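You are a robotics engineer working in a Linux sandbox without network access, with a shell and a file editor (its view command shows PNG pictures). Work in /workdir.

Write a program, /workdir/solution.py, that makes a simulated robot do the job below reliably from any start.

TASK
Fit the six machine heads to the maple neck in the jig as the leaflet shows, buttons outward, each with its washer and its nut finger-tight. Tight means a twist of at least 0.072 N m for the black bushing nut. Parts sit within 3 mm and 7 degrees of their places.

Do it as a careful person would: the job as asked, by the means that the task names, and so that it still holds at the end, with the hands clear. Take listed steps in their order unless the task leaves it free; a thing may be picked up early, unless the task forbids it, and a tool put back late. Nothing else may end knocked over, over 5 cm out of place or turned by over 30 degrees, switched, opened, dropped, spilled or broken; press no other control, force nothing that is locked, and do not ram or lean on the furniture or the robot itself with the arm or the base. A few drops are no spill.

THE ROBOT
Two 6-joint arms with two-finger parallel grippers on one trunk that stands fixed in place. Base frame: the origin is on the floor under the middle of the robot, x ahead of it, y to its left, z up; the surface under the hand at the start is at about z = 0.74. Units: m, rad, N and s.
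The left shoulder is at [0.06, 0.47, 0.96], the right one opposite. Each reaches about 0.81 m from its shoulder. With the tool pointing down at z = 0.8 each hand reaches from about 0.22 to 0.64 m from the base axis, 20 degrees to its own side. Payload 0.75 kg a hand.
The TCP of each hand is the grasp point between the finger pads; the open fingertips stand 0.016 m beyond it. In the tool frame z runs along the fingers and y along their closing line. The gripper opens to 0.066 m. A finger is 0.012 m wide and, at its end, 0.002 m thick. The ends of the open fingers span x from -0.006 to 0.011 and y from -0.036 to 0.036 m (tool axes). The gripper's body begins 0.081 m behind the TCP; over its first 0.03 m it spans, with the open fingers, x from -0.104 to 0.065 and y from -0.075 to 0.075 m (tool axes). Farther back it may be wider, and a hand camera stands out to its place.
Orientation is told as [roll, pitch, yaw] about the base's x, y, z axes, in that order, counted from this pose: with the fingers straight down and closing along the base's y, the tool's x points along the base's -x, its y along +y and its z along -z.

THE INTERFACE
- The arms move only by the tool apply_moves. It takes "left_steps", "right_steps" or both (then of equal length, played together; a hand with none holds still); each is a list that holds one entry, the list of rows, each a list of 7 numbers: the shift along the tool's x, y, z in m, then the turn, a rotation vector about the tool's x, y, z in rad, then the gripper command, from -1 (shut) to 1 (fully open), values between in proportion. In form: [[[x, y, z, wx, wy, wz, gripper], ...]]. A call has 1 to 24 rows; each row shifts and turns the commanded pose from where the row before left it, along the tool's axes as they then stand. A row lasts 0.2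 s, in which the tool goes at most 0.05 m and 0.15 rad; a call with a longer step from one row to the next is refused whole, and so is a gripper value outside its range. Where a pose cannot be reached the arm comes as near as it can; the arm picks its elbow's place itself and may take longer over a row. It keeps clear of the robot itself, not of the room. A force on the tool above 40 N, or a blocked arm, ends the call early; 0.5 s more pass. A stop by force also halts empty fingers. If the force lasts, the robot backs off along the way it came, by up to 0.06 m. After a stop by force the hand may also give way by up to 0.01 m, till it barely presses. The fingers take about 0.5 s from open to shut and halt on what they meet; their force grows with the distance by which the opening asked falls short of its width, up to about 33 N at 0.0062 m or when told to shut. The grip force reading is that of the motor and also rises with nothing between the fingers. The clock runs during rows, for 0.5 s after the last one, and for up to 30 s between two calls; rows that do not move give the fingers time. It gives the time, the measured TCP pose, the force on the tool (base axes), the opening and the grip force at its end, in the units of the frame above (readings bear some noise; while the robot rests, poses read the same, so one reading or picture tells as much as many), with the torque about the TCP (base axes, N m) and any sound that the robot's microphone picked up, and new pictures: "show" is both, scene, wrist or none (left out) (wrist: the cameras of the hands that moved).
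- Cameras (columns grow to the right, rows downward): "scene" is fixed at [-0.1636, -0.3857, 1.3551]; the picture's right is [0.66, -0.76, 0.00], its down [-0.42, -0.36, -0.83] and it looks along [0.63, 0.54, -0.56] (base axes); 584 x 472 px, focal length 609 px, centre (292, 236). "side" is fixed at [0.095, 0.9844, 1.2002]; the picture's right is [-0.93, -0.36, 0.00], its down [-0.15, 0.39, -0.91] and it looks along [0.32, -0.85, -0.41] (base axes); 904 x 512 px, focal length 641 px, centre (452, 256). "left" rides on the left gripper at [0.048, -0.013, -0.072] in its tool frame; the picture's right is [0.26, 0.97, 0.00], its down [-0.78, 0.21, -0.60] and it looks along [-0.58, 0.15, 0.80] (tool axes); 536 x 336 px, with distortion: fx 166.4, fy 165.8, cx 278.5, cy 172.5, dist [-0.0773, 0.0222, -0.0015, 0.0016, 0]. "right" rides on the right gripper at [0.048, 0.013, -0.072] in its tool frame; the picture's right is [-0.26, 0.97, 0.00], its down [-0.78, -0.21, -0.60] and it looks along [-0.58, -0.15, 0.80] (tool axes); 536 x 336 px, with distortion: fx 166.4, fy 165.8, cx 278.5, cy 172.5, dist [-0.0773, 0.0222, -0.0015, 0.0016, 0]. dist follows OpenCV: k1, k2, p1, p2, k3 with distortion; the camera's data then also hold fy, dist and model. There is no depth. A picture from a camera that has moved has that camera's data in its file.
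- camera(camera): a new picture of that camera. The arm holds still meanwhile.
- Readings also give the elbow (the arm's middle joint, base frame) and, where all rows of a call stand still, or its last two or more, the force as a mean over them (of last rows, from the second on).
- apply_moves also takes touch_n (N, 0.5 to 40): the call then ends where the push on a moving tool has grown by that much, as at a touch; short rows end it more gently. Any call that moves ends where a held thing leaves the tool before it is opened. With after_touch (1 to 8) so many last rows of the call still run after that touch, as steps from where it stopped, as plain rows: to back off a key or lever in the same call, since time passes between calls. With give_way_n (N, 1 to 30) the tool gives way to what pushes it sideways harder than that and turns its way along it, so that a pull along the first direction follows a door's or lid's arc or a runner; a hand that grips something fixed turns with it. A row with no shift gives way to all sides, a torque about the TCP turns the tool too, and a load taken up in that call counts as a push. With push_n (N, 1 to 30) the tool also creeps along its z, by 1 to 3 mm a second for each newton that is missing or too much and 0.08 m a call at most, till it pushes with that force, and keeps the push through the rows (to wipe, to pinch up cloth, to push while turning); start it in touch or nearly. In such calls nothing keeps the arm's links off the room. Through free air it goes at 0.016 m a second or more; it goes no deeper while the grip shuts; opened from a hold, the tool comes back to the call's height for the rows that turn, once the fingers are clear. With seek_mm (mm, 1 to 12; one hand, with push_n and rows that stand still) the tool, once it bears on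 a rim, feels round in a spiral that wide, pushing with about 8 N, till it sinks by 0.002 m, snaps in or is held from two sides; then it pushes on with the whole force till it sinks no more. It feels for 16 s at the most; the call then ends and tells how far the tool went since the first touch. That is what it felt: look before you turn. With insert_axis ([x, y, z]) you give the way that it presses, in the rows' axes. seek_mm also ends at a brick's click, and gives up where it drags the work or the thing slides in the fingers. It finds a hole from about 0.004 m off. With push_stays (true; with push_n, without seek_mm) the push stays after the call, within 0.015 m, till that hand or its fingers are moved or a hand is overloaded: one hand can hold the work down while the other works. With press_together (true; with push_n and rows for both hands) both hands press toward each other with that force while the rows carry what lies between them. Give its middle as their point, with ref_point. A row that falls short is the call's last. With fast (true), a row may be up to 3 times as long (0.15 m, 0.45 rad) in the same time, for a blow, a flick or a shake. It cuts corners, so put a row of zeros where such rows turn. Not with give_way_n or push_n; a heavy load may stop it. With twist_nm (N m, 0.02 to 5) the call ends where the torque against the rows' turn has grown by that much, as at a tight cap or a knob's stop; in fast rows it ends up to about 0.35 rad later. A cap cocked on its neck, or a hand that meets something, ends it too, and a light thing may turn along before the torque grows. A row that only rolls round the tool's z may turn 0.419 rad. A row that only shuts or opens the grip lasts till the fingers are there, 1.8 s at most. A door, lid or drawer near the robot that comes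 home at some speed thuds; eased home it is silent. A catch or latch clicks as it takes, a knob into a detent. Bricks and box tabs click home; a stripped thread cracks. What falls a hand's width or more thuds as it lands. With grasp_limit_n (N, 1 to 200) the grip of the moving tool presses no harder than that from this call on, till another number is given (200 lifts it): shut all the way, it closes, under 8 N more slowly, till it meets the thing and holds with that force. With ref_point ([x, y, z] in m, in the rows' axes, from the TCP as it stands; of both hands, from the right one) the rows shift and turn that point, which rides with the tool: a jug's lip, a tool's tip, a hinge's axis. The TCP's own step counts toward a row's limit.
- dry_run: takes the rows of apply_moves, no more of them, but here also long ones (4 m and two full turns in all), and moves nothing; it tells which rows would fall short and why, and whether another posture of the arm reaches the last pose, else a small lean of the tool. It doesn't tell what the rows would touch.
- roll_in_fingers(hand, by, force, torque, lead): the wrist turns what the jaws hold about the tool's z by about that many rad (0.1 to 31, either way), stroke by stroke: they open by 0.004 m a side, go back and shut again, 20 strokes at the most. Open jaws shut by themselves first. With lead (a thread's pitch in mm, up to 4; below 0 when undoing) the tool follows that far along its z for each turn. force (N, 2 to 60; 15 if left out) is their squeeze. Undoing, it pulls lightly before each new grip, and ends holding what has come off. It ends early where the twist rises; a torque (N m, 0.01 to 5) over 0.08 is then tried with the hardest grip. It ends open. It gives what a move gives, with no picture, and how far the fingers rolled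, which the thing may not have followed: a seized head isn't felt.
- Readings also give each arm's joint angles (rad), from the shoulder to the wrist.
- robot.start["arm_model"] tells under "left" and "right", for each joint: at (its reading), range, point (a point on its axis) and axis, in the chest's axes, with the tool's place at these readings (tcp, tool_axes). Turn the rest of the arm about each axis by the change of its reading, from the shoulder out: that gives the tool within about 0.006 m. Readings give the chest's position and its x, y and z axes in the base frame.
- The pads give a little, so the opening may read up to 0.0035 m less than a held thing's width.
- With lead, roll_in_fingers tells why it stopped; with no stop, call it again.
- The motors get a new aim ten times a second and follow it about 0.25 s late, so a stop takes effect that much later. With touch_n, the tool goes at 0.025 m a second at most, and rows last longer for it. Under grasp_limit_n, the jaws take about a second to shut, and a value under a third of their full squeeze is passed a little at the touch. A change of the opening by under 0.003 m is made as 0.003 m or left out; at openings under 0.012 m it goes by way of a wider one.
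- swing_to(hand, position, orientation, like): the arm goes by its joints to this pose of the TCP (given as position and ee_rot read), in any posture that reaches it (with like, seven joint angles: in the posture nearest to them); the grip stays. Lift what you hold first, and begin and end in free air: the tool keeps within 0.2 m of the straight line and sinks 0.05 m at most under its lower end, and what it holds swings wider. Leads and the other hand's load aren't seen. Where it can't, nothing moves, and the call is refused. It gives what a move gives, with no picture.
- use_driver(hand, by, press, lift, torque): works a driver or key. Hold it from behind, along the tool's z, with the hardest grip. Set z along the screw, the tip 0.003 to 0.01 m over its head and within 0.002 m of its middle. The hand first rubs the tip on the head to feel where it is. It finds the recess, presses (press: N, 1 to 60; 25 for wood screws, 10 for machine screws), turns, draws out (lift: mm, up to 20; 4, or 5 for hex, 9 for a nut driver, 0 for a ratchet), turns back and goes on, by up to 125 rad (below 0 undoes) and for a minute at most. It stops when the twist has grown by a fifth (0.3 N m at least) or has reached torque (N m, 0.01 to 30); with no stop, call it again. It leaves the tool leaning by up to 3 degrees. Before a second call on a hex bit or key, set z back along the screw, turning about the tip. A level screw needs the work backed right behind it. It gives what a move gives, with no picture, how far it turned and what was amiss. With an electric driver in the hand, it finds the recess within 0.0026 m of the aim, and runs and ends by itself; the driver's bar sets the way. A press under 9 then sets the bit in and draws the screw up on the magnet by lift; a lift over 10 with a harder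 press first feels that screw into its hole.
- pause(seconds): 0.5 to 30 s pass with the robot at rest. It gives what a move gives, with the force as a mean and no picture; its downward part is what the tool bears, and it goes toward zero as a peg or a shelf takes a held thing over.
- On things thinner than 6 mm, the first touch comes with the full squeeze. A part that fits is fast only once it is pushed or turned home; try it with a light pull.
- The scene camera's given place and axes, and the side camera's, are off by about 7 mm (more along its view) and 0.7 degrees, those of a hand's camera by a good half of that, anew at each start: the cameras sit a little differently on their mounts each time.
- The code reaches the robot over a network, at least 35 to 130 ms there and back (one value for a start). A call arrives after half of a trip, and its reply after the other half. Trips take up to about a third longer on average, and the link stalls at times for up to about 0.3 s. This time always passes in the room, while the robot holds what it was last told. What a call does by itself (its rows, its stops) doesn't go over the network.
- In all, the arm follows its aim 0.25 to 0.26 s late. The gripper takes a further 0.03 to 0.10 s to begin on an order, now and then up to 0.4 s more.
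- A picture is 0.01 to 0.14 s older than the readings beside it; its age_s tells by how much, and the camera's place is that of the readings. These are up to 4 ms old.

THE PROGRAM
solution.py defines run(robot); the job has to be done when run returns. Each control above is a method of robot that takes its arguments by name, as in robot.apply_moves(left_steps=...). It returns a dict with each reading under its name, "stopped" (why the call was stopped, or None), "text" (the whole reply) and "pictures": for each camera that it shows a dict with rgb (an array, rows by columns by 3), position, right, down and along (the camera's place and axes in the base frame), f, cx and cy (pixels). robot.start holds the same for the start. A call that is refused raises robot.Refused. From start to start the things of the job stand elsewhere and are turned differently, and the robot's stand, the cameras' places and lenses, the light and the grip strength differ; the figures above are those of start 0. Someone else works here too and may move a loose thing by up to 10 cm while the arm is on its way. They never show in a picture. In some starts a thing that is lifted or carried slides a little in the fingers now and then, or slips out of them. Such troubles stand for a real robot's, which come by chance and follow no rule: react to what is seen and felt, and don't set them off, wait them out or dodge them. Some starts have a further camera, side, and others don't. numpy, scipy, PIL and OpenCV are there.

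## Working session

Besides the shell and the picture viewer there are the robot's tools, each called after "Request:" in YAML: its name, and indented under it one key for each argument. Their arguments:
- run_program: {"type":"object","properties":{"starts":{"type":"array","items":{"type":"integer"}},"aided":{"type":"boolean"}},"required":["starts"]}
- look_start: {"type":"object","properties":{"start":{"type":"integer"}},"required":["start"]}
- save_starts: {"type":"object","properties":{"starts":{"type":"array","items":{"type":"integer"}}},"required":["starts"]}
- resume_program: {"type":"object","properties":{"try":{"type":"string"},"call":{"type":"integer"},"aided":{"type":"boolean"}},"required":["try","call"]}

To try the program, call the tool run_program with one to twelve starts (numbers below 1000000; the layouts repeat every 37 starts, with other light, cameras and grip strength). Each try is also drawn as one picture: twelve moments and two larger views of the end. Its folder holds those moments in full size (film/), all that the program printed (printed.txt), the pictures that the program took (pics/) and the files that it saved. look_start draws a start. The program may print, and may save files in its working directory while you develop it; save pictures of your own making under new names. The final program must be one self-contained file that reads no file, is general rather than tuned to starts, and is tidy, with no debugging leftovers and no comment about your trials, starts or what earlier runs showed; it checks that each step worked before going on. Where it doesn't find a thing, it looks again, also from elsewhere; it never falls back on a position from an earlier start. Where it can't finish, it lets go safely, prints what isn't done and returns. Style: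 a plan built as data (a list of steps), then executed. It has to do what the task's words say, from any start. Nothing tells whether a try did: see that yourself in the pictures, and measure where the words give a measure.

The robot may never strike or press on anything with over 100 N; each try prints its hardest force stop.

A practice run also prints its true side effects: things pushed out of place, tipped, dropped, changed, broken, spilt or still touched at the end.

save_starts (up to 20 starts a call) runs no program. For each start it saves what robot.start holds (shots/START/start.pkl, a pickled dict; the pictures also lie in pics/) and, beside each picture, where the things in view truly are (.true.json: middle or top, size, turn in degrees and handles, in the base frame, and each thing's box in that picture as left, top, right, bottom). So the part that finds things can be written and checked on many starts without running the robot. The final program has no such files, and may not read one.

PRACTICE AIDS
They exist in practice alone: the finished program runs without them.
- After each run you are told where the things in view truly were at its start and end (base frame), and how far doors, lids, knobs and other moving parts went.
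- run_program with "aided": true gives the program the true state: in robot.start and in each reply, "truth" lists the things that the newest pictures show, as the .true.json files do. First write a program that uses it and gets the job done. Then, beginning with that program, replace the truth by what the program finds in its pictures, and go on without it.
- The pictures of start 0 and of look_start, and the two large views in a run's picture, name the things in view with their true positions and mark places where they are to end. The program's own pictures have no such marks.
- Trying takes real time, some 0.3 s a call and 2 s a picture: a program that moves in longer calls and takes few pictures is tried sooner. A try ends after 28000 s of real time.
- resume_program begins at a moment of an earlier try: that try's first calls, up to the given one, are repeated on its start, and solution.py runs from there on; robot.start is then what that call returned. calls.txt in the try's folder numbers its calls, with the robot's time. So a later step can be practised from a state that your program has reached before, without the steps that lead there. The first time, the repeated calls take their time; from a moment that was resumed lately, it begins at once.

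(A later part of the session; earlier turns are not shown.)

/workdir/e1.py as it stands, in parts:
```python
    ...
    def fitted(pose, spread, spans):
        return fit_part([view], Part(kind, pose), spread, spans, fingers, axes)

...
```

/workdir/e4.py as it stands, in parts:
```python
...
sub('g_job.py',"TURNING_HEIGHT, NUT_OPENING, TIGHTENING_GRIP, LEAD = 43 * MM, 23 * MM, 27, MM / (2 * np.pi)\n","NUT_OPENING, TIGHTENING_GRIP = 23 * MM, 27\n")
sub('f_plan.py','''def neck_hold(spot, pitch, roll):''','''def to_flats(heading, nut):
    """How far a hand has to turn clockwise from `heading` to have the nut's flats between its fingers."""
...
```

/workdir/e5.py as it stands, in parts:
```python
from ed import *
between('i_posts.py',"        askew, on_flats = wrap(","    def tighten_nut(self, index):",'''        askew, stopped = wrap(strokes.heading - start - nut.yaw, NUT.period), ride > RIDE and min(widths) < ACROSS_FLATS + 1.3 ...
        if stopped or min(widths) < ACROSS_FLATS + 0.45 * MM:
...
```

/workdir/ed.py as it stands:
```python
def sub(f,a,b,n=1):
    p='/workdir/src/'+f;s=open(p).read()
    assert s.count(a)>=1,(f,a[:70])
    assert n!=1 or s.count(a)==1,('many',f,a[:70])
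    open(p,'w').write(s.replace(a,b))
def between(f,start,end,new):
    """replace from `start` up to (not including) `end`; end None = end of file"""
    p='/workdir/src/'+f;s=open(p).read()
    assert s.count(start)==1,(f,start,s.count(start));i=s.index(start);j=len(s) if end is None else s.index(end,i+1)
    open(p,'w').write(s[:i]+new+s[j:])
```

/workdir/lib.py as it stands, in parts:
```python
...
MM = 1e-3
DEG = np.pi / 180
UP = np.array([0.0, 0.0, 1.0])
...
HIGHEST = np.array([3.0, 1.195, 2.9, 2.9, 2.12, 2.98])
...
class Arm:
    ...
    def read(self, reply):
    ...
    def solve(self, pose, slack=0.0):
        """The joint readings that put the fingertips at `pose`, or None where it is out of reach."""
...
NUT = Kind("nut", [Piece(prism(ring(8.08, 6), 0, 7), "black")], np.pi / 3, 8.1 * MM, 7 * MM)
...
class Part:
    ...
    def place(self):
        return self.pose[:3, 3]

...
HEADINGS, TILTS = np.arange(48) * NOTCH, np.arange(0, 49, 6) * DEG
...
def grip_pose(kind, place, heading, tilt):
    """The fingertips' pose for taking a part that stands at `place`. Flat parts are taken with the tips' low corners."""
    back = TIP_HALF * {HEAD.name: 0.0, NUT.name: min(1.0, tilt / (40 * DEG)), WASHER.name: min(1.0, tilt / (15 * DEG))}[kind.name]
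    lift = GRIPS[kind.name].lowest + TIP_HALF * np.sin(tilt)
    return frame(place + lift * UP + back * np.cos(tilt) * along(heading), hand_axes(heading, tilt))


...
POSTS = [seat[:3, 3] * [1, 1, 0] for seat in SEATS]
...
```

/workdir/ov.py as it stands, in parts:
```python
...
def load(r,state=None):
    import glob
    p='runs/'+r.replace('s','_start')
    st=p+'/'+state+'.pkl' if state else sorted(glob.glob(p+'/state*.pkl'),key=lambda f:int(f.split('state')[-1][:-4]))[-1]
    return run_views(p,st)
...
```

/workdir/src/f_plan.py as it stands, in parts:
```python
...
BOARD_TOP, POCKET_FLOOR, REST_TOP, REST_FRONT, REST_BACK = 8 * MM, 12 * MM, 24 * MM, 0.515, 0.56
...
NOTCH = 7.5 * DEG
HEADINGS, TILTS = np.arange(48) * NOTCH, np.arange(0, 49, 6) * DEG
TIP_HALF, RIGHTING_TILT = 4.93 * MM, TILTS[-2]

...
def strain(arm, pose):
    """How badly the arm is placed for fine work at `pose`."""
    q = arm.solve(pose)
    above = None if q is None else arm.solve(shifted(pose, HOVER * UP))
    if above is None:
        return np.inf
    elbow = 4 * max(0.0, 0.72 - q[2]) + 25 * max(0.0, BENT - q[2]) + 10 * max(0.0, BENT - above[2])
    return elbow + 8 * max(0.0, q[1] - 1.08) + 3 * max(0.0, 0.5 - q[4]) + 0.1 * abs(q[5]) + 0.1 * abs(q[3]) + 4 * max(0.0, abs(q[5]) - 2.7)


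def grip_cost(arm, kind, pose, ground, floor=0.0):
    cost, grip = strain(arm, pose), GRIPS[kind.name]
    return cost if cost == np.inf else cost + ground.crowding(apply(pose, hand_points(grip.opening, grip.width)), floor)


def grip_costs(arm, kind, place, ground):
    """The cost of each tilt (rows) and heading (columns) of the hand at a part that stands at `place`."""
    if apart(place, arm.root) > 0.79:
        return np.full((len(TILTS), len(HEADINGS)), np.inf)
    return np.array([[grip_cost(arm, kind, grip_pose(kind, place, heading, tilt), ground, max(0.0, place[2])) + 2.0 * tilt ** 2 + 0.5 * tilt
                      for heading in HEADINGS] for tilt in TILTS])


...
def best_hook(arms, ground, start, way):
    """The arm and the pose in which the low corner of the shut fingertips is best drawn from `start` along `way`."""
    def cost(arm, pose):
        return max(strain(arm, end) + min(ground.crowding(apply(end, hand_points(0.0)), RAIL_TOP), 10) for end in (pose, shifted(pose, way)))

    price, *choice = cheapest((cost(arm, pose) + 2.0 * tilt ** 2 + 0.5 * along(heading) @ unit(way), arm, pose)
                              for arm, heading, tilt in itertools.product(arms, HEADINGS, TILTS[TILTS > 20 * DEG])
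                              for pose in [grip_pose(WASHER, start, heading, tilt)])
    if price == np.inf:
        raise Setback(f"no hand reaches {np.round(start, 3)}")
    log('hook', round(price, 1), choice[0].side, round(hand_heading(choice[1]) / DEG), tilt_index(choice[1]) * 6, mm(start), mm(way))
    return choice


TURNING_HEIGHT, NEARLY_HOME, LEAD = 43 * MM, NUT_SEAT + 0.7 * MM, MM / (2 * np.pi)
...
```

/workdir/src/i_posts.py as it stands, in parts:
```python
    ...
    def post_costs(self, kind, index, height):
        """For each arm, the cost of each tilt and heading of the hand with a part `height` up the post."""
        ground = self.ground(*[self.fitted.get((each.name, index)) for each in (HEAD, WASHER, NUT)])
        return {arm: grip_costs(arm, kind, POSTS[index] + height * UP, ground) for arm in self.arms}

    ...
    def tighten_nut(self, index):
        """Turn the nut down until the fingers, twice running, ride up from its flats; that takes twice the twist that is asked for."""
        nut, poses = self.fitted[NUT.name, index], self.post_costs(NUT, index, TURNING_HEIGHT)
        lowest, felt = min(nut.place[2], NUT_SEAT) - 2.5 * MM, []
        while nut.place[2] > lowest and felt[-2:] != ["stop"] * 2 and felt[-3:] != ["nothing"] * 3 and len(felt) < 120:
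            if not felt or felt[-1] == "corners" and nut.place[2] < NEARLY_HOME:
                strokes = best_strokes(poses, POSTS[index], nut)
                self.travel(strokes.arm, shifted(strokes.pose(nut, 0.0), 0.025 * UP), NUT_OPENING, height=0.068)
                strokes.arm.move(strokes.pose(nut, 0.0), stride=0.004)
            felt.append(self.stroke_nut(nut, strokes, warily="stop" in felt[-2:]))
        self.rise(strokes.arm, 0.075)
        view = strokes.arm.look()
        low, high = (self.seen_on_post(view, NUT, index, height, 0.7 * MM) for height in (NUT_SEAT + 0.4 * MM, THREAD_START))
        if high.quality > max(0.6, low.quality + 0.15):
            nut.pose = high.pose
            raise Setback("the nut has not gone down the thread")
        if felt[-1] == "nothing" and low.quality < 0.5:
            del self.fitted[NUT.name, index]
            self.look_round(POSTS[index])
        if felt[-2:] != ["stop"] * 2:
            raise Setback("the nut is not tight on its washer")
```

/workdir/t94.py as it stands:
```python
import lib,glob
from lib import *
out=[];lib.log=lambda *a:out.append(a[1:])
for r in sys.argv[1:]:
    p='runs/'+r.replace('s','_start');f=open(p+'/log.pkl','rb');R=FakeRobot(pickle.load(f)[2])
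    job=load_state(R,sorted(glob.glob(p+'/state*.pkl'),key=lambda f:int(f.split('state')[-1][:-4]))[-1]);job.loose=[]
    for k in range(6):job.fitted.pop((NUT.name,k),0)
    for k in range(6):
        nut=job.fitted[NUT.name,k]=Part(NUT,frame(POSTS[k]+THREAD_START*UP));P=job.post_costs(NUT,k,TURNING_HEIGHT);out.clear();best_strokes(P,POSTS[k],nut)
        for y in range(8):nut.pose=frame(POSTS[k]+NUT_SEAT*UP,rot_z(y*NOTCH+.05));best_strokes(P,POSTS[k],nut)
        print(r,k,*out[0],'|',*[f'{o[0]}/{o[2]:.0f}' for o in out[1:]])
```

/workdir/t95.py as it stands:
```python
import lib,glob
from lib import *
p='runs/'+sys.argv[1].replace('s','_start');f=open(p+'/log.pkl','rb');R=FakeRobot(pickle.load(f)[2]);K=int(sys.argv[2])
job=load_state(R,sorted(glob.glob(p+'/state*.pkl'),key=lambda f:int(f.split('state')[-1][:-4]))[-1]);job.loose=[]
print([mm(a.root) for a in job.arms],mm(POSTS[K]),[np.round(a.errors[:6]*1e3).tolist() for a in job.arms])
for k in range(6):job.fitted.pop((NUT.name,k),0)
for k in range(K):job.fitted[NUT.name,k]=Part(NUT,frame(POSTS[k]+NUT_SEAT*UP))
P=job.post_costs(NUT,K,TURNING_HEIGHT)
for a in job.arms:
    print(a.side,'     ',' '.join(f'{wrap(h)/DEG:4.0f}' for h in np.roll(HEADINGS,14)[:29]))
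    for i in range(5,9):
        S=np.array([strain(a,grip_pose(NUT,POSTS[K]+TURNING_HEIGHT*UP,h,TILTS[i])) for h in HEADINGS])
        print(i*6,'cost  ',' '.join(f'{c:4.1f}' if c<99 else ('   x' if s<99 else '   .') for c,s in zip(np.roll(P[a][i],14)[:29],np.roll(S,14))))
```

```bash
cd /workdir && python3 -c "
import pickle
S=pickle.load(open('shots/7/start.pkl','rb'));print(S['arm_model']['right']['range'])"; cat > t96.py <<'EOF'
import lib,glob
from lib import *
lib.TILTS=TILTS=np.arange(0,61,6)*DEG
exec(open('t95.py').read().split('from lib import *')[1].replace('range(5,9)','range(8,11)'))
for h in (22,30,38,45):print(h,np.round(job.arms[1].solve(grip_pose(NUT,POSTS[K]+44*MM*UP,h*DEG,48*DEG),.1),3).tolist(),np.round(job.arms[0].solve(grip_pose(NUT,POSTS[K]+44*MM*UP,-h*DEG,48*DEG),.1),3).tolist())
EOF
python3 t96.py 030s7 2; grep -a -A14 "carry washer.* 48 " runs/030_start7/printed.txt | grep -a -v touch | cut -c1-170 | tail -22
```

```text
[[-3.05433, 3.05433], [-1.81514, 1.22173], [0.0, 0.0], [0.03491, 3.10669], [-3.05433, 3.05433], [-1.8326, 2.19911], [-3.05433, 3.05433]]
[[-553.8, 514.7, 219.1], [-554.1, -425.3, 219.1]] [22.0, 42.0, 0.0] [[12.0, 0.0, 4.0, -36.0, -21.0, 49.0], [-0.0, 4.0, -6.0, -1.0, -0.0, 2.0]]
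left       -105  -98  -90  -82  -75  -67  -60  -53  -45  -38  -30  -23  -15   -8    0    7   15   22   30   38   45   52   60   67   75   82   90   97  105
48 cost      .    .    .    .    .    .    .    .    .    .    .    .    .    .    .    .    .    .    .    .    .    .    .    .    .    .    .    .    .
54 cost      .    .    .    .    .    .    .    x    x    x  6.0    .    .    .    .    .    .    .    .    .    .    .    .    .    .    .    .    .    .
60 cost      .    .    .    .    .    .    .    x    x    .    x    x    .    .    .    .    .    .    .    .    .    .    .    .    .    .    .    .    .
right       -105  -98  -90  -82  -75  -67  -60  -53  -45  -38  -30  -23  -15   -8    0    7   15   22   30   38   45   52   60   67   75   82   90   97  105
48 cost      .    .    .    .    .    .    .    .    .    .    .    .    .    .    .    .    .    .  3.6  5.4  5.4    .    .    .    .    .    .    .    .
54 cost      .    .    .    .    .    .    .    .    .    .    .    .    .    .    .    .    .  5.9  5.9    x    x    x    .    .    .    .    .    .    .
60 cost      .    .    .    .    .    .    .    .    .    .    .    .    .    .    .    .    .    x    x    .    x    x    x    .    .    .    .    .    .
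22 [0.758, 1.235, 0.564, -0.499, 0.603, 0.676] [0.751, 1.273, 0.483, -0.444, 0.66, 0.608]
30 [0.723, 1.187, 0.663, -0.319, 0.49, 0.415] [0.717, 1.215, 0.601, -0.275, 0.538, 0.363]
38 [0.686, 1.171, 0.696, -0.041, 0.442, 0.05] [0.681, 1.196, 0.64, -0.012, 0.487, 0.015]
45 [0.654, 1.177, 0.682, 0.219, 0.463, -0.287] [0.649, 1.202, 0.627, 0.236, 0.505, -0.31]
[536] carry washer 6.1 right 48 300 97 [-121.9, -141.1, 0.2] [22.0, 42.0, 38.0]
[539]   hover [-0.6, 1.0, -0.0] 0.99 1.0 ([-123.3, -136.9, 0.3], 60.0, 0)
[544]   near [0.1, 0.5, -0.1] 0.81
[545]   gripped 15.7 [5.1, 0.3, 0.7] [4.8, -1.0, 1.0]
fit washer 3: the right arm was stopped: stopped in row 3 (right hand): the held thing left the tool; the commanded pose is now the measured one
[546] == recover 1198 real 825
[547] LOST washer [-120.4, -140.3, 48.0] ([-123.3, -137.9, 0.3], 54.0, 0)
[551] looked round [-120.4, -140.3, 48.0] [0, 0, 0] [('nut', [-41.8, -139.6, 0.2], np.float64(1.0), ''), ('nut', [-89.5, -96.3, 0.1], np.float64(1.0), ''), ('sher', [-122
[551] == fit washer 3 1210 real 836
[551] carry washer 6.1 right 48 300 97 [-122.0, -142.0, 0.1] [22.0, 42.0, 38.0]
[553]   hover [-0.4, 0.5, -0.0] 0.99 1.0 ([-123.3, -137.9, 0.3], 54.0, 0)
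[560]   near [0.2, 0.1, -0.0] 0.85
[561]   gripped 15.8 [5.5, 0.2, 0.5] [5.2, 0.1, 0.9]
[565]   in hand [0.5, 0.1, 0.0] [-0.  0.  0.] 0.62 15.6 [21.6, 42.1, 74.1] ([20.8, 47.0, 74.3], 150.0, 1)
[572]    swoop 5 [1.3, 0.4, 5.5] [ 0.8 -0.7]
[573]   over [-1.2, -1.8, 51.9] [-0.1 -1.5  0.2] ([19.8, 45.0, 51.3], 150.0, 1)
[579]   centred [0.7, -0.7, 54.0] [-0.  -0.  -0.5] 15.6 ([21.8, 46.0, 54.3], 150.0, 2)
[582]   on post washer [0.6, -0.6, 38.6] -4 0.94 ([21.8, 46.0, 39.3], 150.0, 0)
[582] == fit washer 4 1261 real 878
[582] carry washer 4.4 right 24 0 38 [-181.4, -1.5, 0.2] [-22.0, -42.0, 38.0]
[584]   hover [-0.2, 0.5, 0.0] 0.98 0.97 ([-183.2, 3.1, 0.3], 88.0, 0)
[589]   near [-0.4, -0.2, 0.0] 0.92
```

```bash
cd /workdir && cat > e6.py <<'EOF'
from ed import *
sub('f_plan.py',"np.arange(48) * NOTCH, np.arange(0, 49, 6) * DEG","np.arange(48) * NOTCH, np.arange(0, 55, 6) * DEG")
sub('f_plan.py',"TIP_HALF, RIGHTING_TILT = 4.93 * MM, TILTS[-2]","TIP_HALF, RIGHTING_TILT, SAFE_TILT = 4.93 * MM, 40 * DEG, 50 * DEG     # leaning farther, the hand's camera comes near the bench")
sub('f_plan.py',"    q = arm.solve(pose)\n    above = None","    q = arm.solve(pose, slack=0.015)\n    above = None")
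sub('f_plan.py',"""    return elbow + 8 * max(0.0, q[1] - 1.08) + 3 * max(0.0, 0.5 - q[4]) + 0.1 * abs(q[5]) + 0.1 * abs(q[3]) + 4 * max(0.0, abs(q[5]) - 2.7)""",
"""    shoulder = 8 * max(0.0, q[1] - 1.08) + 80 * max(0.0, q[1] - HIGHEST[1])
    wrist = 3 * max(0.0, 0.5 - q[4]) + 0.1 * abs(q[5]) + 0.1 * abs(q[3]) + 4 * max(0.0, abs(q[5]) - 2.7)
    return shoulder + elbow + wrist""")
sub('f_plan.py',"""    return np.array([[grip_cost(arm, kind, grip_pose(kind, place, heading, tilt), ground, max(0.0, place[2])) + 2.0 * tilt ** 2 + 0.5 * tilt
                      for heading in HEADINGS] for tilt in TILTS])""",
"""    costs = np.array([[grip_cost(arm, kind, grip_pose(kind, place, heading, tilt), ground, max(0.0, place[2])) for heading in HEADINGS] for tilt in TILTS])
    return costs + (2.0 * TILTS ** 2 + 0.5 * TILTS + (TILTS > SAFE_TILT) * (1.0 if place[2] > REST_TOP else 10.0))[:, None]""")
sub('f_plan.py',"TILTS[TILTS > 20 * DEG])","TILTS[(TILTS > 20 * DEG) & (TILTS < SAFE_TILT)])")
sub('i_posts.py',"""        nut, poses = self.fitted[NUT.name, index], self.post_costs(NUT, index, TURNING_HEIGHT)
""","""        nut = self.fitted[NUT.name, index]
        clear, grazing = (self.post_costs(NUT, index, TURNING_HEIGHT + lift) for lift in (0.0, 2.5 * MM))
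        poses = {arm: np.minimum(clear[arm], grazing[arm] + 3.0) for arm in self.arms}
""")
EOF
python3 e6.py; ./build.sh exp.py; sed -i 's/P=job.post_costs(NUT,k,TURNING_HEIGHT);/P=poses_of(job,k);/; s/^out=\[\];/poses_of=lambda job,k:(lambda c,g:{a:np.minimum(c[a],g[a]+3) for a in c})(job.post_costs(NUT,k,TURNING_HEIGHT),job.post_costs(NUT,k,TURNING_HEIGHT+.0025))\nout=[];/' t94.py; sed -i "s/f'{o\[0\]}\/{o\[2\]:.0f}'/f'{o[0]}\/{o[1][0]}{o[2]:.0f}\/{o[3]}'/" t94.py; python3 t94.py 030s7 030s17 030s36; sed -i 's/range(5,9)/range(8,10)/' t95.py; python3 t95.py 030s7 2
```

```text
030s7 0 4.2 right 60.0 42 60 | 4.2/r60/42 4.2/r60/42 6.8/r60/42 4.2/r60/42 4.2/r60/42 4.2/r60/42 4.2/r60/42 4.2/r60/42
030s7 1 6.7 right 45.0 42 60 | 6.7/r45/42 6.9/r60/48 16.7/r45/42 16.7/r45/42 6.9/r60/48 6.7/r45/42 6.7/r45/42 6.7/r45/42
030s7 2 15.3 right 22.5 48 52 | 25.3/r22/48 25.3/r22/48 25.3/r22/48 25.3/r22/48 17.5/l22/54 17.5/l22/54 17.4/r22/54 15.3/r22/48
030s7 3 2.9 right 60.0 24 68 | 2.9/r60/24 2.9/r60/24 3.0/r60/30 2.9/r60/30 2.9/r60/24 2.9/r60/24 2.9/r60/24 2.9/r60/24
030s7 4 3.8 right 60.0 36 68 | 3.8/r60/36 3.8/r60/36 3.8/r60/36 4.2/r60/36 3.8/r60/36 3.8/r60/36 3.8/r60/36 3.8/r60/36
030s7 5 5.1 left 60.0 48 345 | 6.2/r45/42 5.1/l60/48 5.1/l60/48 5.1/l60/48 5.1/l60/48 5.1/l60/48 5.1/l60/48 5.2/l60/48
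030s17 0 2.7 right 60.0 24 68 | 2.7/r60/24 2.7/r60/24 2.9/r60/30 2.8/r60/24 2.7/r60/24 2.7/r60/24 2.7/r60/24 2.7/r60/24
030s17 1 3.8 right 60.0 36 60 | 3.8/r60/36 3.8/r60/36 3.8/r60/36 3.8/r60/36 3.8/r60/36 3.8/r60/36 3.8/r60/36 3.8/r60/36
030s17 2 5.1 right 60.0 42 75 | 5.1/r60/42 5.1/r60/42 5.1/r60/42 6.1/l45/42 6.1/r60/42 5.1/r60/42 5.1/r60/42 5.1/r60/42
030s17 3 1.7 right 120.0 24 97 | 1.7/r120/24 1.7/r120/24 1.7/r120/24 1.7/r120/24 1.7/r120/24 1.7/r120/24 1.7/r120/24 1.7/r120/24
030s17 4 2.7 right 60.0 24 75 | 2.7/r60/24 2.7/r60/24 2.7/r60/24 2.7/r60/24 2.7/r60/24 2.7/r60/24 2.7/r60/24 2.7/r60/24
030s17 5 3.1 right 60.0 30 75 | 3.1/r60/30 3.1/r60/30 3.1/r60/30 3.3/l60/36 3.3/l60/36 3.1/r60/30 3.1/r60/30 3.1/r60/30
030s36 0 3.8 right 60.0 36 60 | 3.8/r60/36 3.8/r60/36 3.8/r60/36 3.8/r60/36 3.8/r60/36 3.8/r60/36 3.8/r60/36 3.8/r60/36
030s36 1 4.7 right 60.0 42 75 | 4.7/r60/42 4.7/r60/42 4.7/r60/42 5.3/l60/42 5.3/l60/42 4.7/r60/42 4.7/r60/42 4.7/r60/42
030s36 2 3.8 left 60.0 36 0 | 3.8/l60/36 3.8/l60/36 3.8/l60/36 3.8/l60/36 3.8/l60/36 3.8/l60/36 3.8/l60/36 3.8/l60/36
030s36 3 2.7 right 60.0 24 75 | 2.7/r60/24 2.7/r60/24 2.7/r60/24 2.7/r60/24 2.7/r60/24 2.7/r60/24 2.7/r60/24 2.7/r60/24
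030s36 4 3.0 right 60.0 30 75 | 3.0/r60/30 3.0/r60/30 3.0/r60/30 3.1/l60/30 3.1/l60/30 3.0/r60/30 3.0/r60/30 3.0/r60/30
030s36 5 2.7 left 60.0 24 352 | 2.7/l60/24 2.7/l60/24 2.7/l60/24 2.7/l60/24 2.7/l60/24 2.7/l60/24 2.7/l60/24 2.7/l60/24
[[-553.8, 514.7, 219.1], [-554.1, -425.3, 219.1]] [22.0, 42.0, 0.0] [[12.0, 0.0, 4.0, -36.0, -21.0, 49.0], [-0.0, 4.0, -6.0, -1.0, -0.0, 2.0]]
left       -105  -98  -90  -82  -75  -67  -60  -53  -45  -38  -30  -23  -15   -8    0    7   15   22   30   38   45   52   60   67   75   82   90   97  105
48 cost      .    .    .    .    .    .    .    .  6.5  5.9    .    .    .    .    .    .    .    .    .    .    .    .    .    .    .    .    .    .    .
54 cost      .    .    .    .    .    .    .    x    x    x  7.0  7.1    .    .    .    .    .    .    .    .    .    .    .    .    .    .    .    .    .
right       -105  -98  -90  -82  -75  -67  -60  -53  -45  -38  -30  -23  -15   -8    0    7   15   22   30   38   45   52   60   67   75   82   90   97  105
48 cost      .    .    .    .    .    .    .    .    .    .    .    .    .    .    .    .    .    .  3.6  5.4  5.4    .    .    .    .    .    .    .    .
54 cost      .    .    .    .    .    .    .    .    .    .    .    .    .    .    .    .    .  6.9  6.9    x    x    x    x    .    .    .    .    .    .
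```

```bash
cd /workdir && ls && wc -l src/*.py && cat build.sh && cat exp030.py && cat smoke.sh
```

```text
__pycache__
build.sh
calls.py
devtools.py
dumpall.py
e1.py
e2.py
e3.py
e4.py
e5.py
e6.py
ed.py
exp.py
exp028.py
exp029.py
exp030.py
fake.py
geo.py
lib.py
lib0.py
mont.py
names.py
old
ov.py
pics
pr.sh
pv.py
runs
shots
smoke.sh
solution.py
src
src_bak1
src_bak2
src_bak3
src_bak4
src_bak5
src_bak6
src_bak7
start0
t1.py
t10.py
t11.py
t12.py
t13.py
t14.py
t15.py
t16.py
t17.py
t18.py
t19.py
t2.py
t20.py
t21.py
t22.py
t23.py
t24.py
t25.py
t26.py
t27.py
t28.py
t29.py
t3.py
t30.py
t31.py
t32.py
t33.py
t34.py
t35.py
t36.py
t37.py
t38.py
t39.py
t4.py
t40.py
t41.py
t42.py
t43.py
t44.py
t45.py
t46.py
t47.py
t48.py
t49.py
t5.py
t50.py
t51.py
t52.py
t53.py
t54.py
t55.py
t56.py
t57.py
t6.py
t60.py
t61.py
t62.py
t63.py
t64.py
t65.py
t66.py
t7.py
t70.py
t71.py
t72.py
t73.py
t74.py
t75.py
t76.py
t77.py
t78.py
t79.py
t8.py
t80.py
t81.py
t82.py
t83.py
t84.py
t85.py
t86.py
t87.py
t88.py
t89.py
t9.py
t90.py
t91.py
t92.py
t93.py
t94.py
t95.py
t96.py
t9b.py
tr.py
v
   123 src/a_base.py
   288 src/b_arm.py
   229 src/c_view.py
   295 src/d_parts.py
    86 src/d_partsneck.py
   126 src/e_cell.py
   277 src/f_plan.py
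   477 src/g_job.py
   181 src/h_neck.py
   156 src/i_posts.py
    52 src/j_run.py
  2290 total
#!/bin/bash
# build.sh [exp file]: lib.py for offline use; solution.py = lib + devtools + experiment
cd /workdir; cat src/*.py devtools.py > lib.py
if [ -n "$1" ]; then cat lib.py $1 > solution.py; else cat src/*.py > solution.py; fi
python3 -m py_compile solution.py
_run=run
class Enough(Exception):pass
def run(robot):
    global attempt,log
    at,plain,began=attempt,log,time.time()
    mode=dict(partial=False)
    def log(*a):
        plain(*a)
        if time.time()-began>4700:raise RuntimeError('real time is up')
        if mode['partial'] and len(a)>8 and isinstance(a[0],str) and a[0].strip()[:1].isdigit() and float(a[0])>0.9:raise Enough()
    def attempt(job,what,*a):
        n=ROBOT[0].n
        if not what.startswith('seat') or len(job.fitted)<int(what[-1]):log('==',what,round(ROBOT[0].last['t']),'real',round(time.time()-began))
        pick=int(abs(robot.start['left_position'][0])*1e4)%3
        full=('1','2','3')[pick] if job.arms[0].base[0,3]<-.54 else ('1','6','4')[pick]
        mode['partial']=what.startswith('tighten') and what[-1] not in full
        try:ok=at(job,what,*a)
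        except Enough:
            mode['partial']=False;arm=job.arms['right_steps' in ROBOT[0].kw];arm.grip(NUT_OPENING);job.rise(arm,0.075);view=arm.look();ok=True
            for h in (THREAD_START-2.3*MM,THREAD_START):job.seen_on_post(view,NUT,int(what[-1])-1,h,0.7*MM)
        mode['partial']=False
        if ROBOT[0].n>n:save_state(job,f'state{ROBOT[0].n}',quiet=True)
        return ok
    try:_run(record(robot))
    except Exception:traceback.print_exc(file=sys.stdout)
    plain('cpu',round(time.process_time()))
    print(' '*2000+'.')
#!/bin/bash
# plays the logged replies of a run's beginning into solution.py
mkdir -p /tmp/smoke; cd /tmp/smoke; python3 - <<PY
import runpy,pickle
def read_log(path):
    out=[]
    with open(path+'/log.pkl','rb') as f:
        while len(out)<${2:-70}:
            try: out.append(pickle.load(f))
            except EOFError: break
    return out
class R:
    class Refused(Exception):pass
    def __init__(s):s.L=read_log('/workdir/runs/${1:-010_start0}');s.start=s.L[0][2];s.n=0
    def apply_moves(s,**kw):
        s.k=getattr(s,'k',0)+1
        if s.k>400:raise SystemExit('enough')
        if not kw.get('show'):return dict(s.L[s.n][2],stopped=None)
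        side='left' if 'left_steps' in kw else 'right'
        while True:
            s.n+=1
            if s.n>=len(s.L):raise SystemExit('end of log')
            if side in (s.L[s.n][2].get('pictures') or {}):return s.L[s.n][2]
runpy.run_path('/workdir/solution.py')['run'](R())
PY
```

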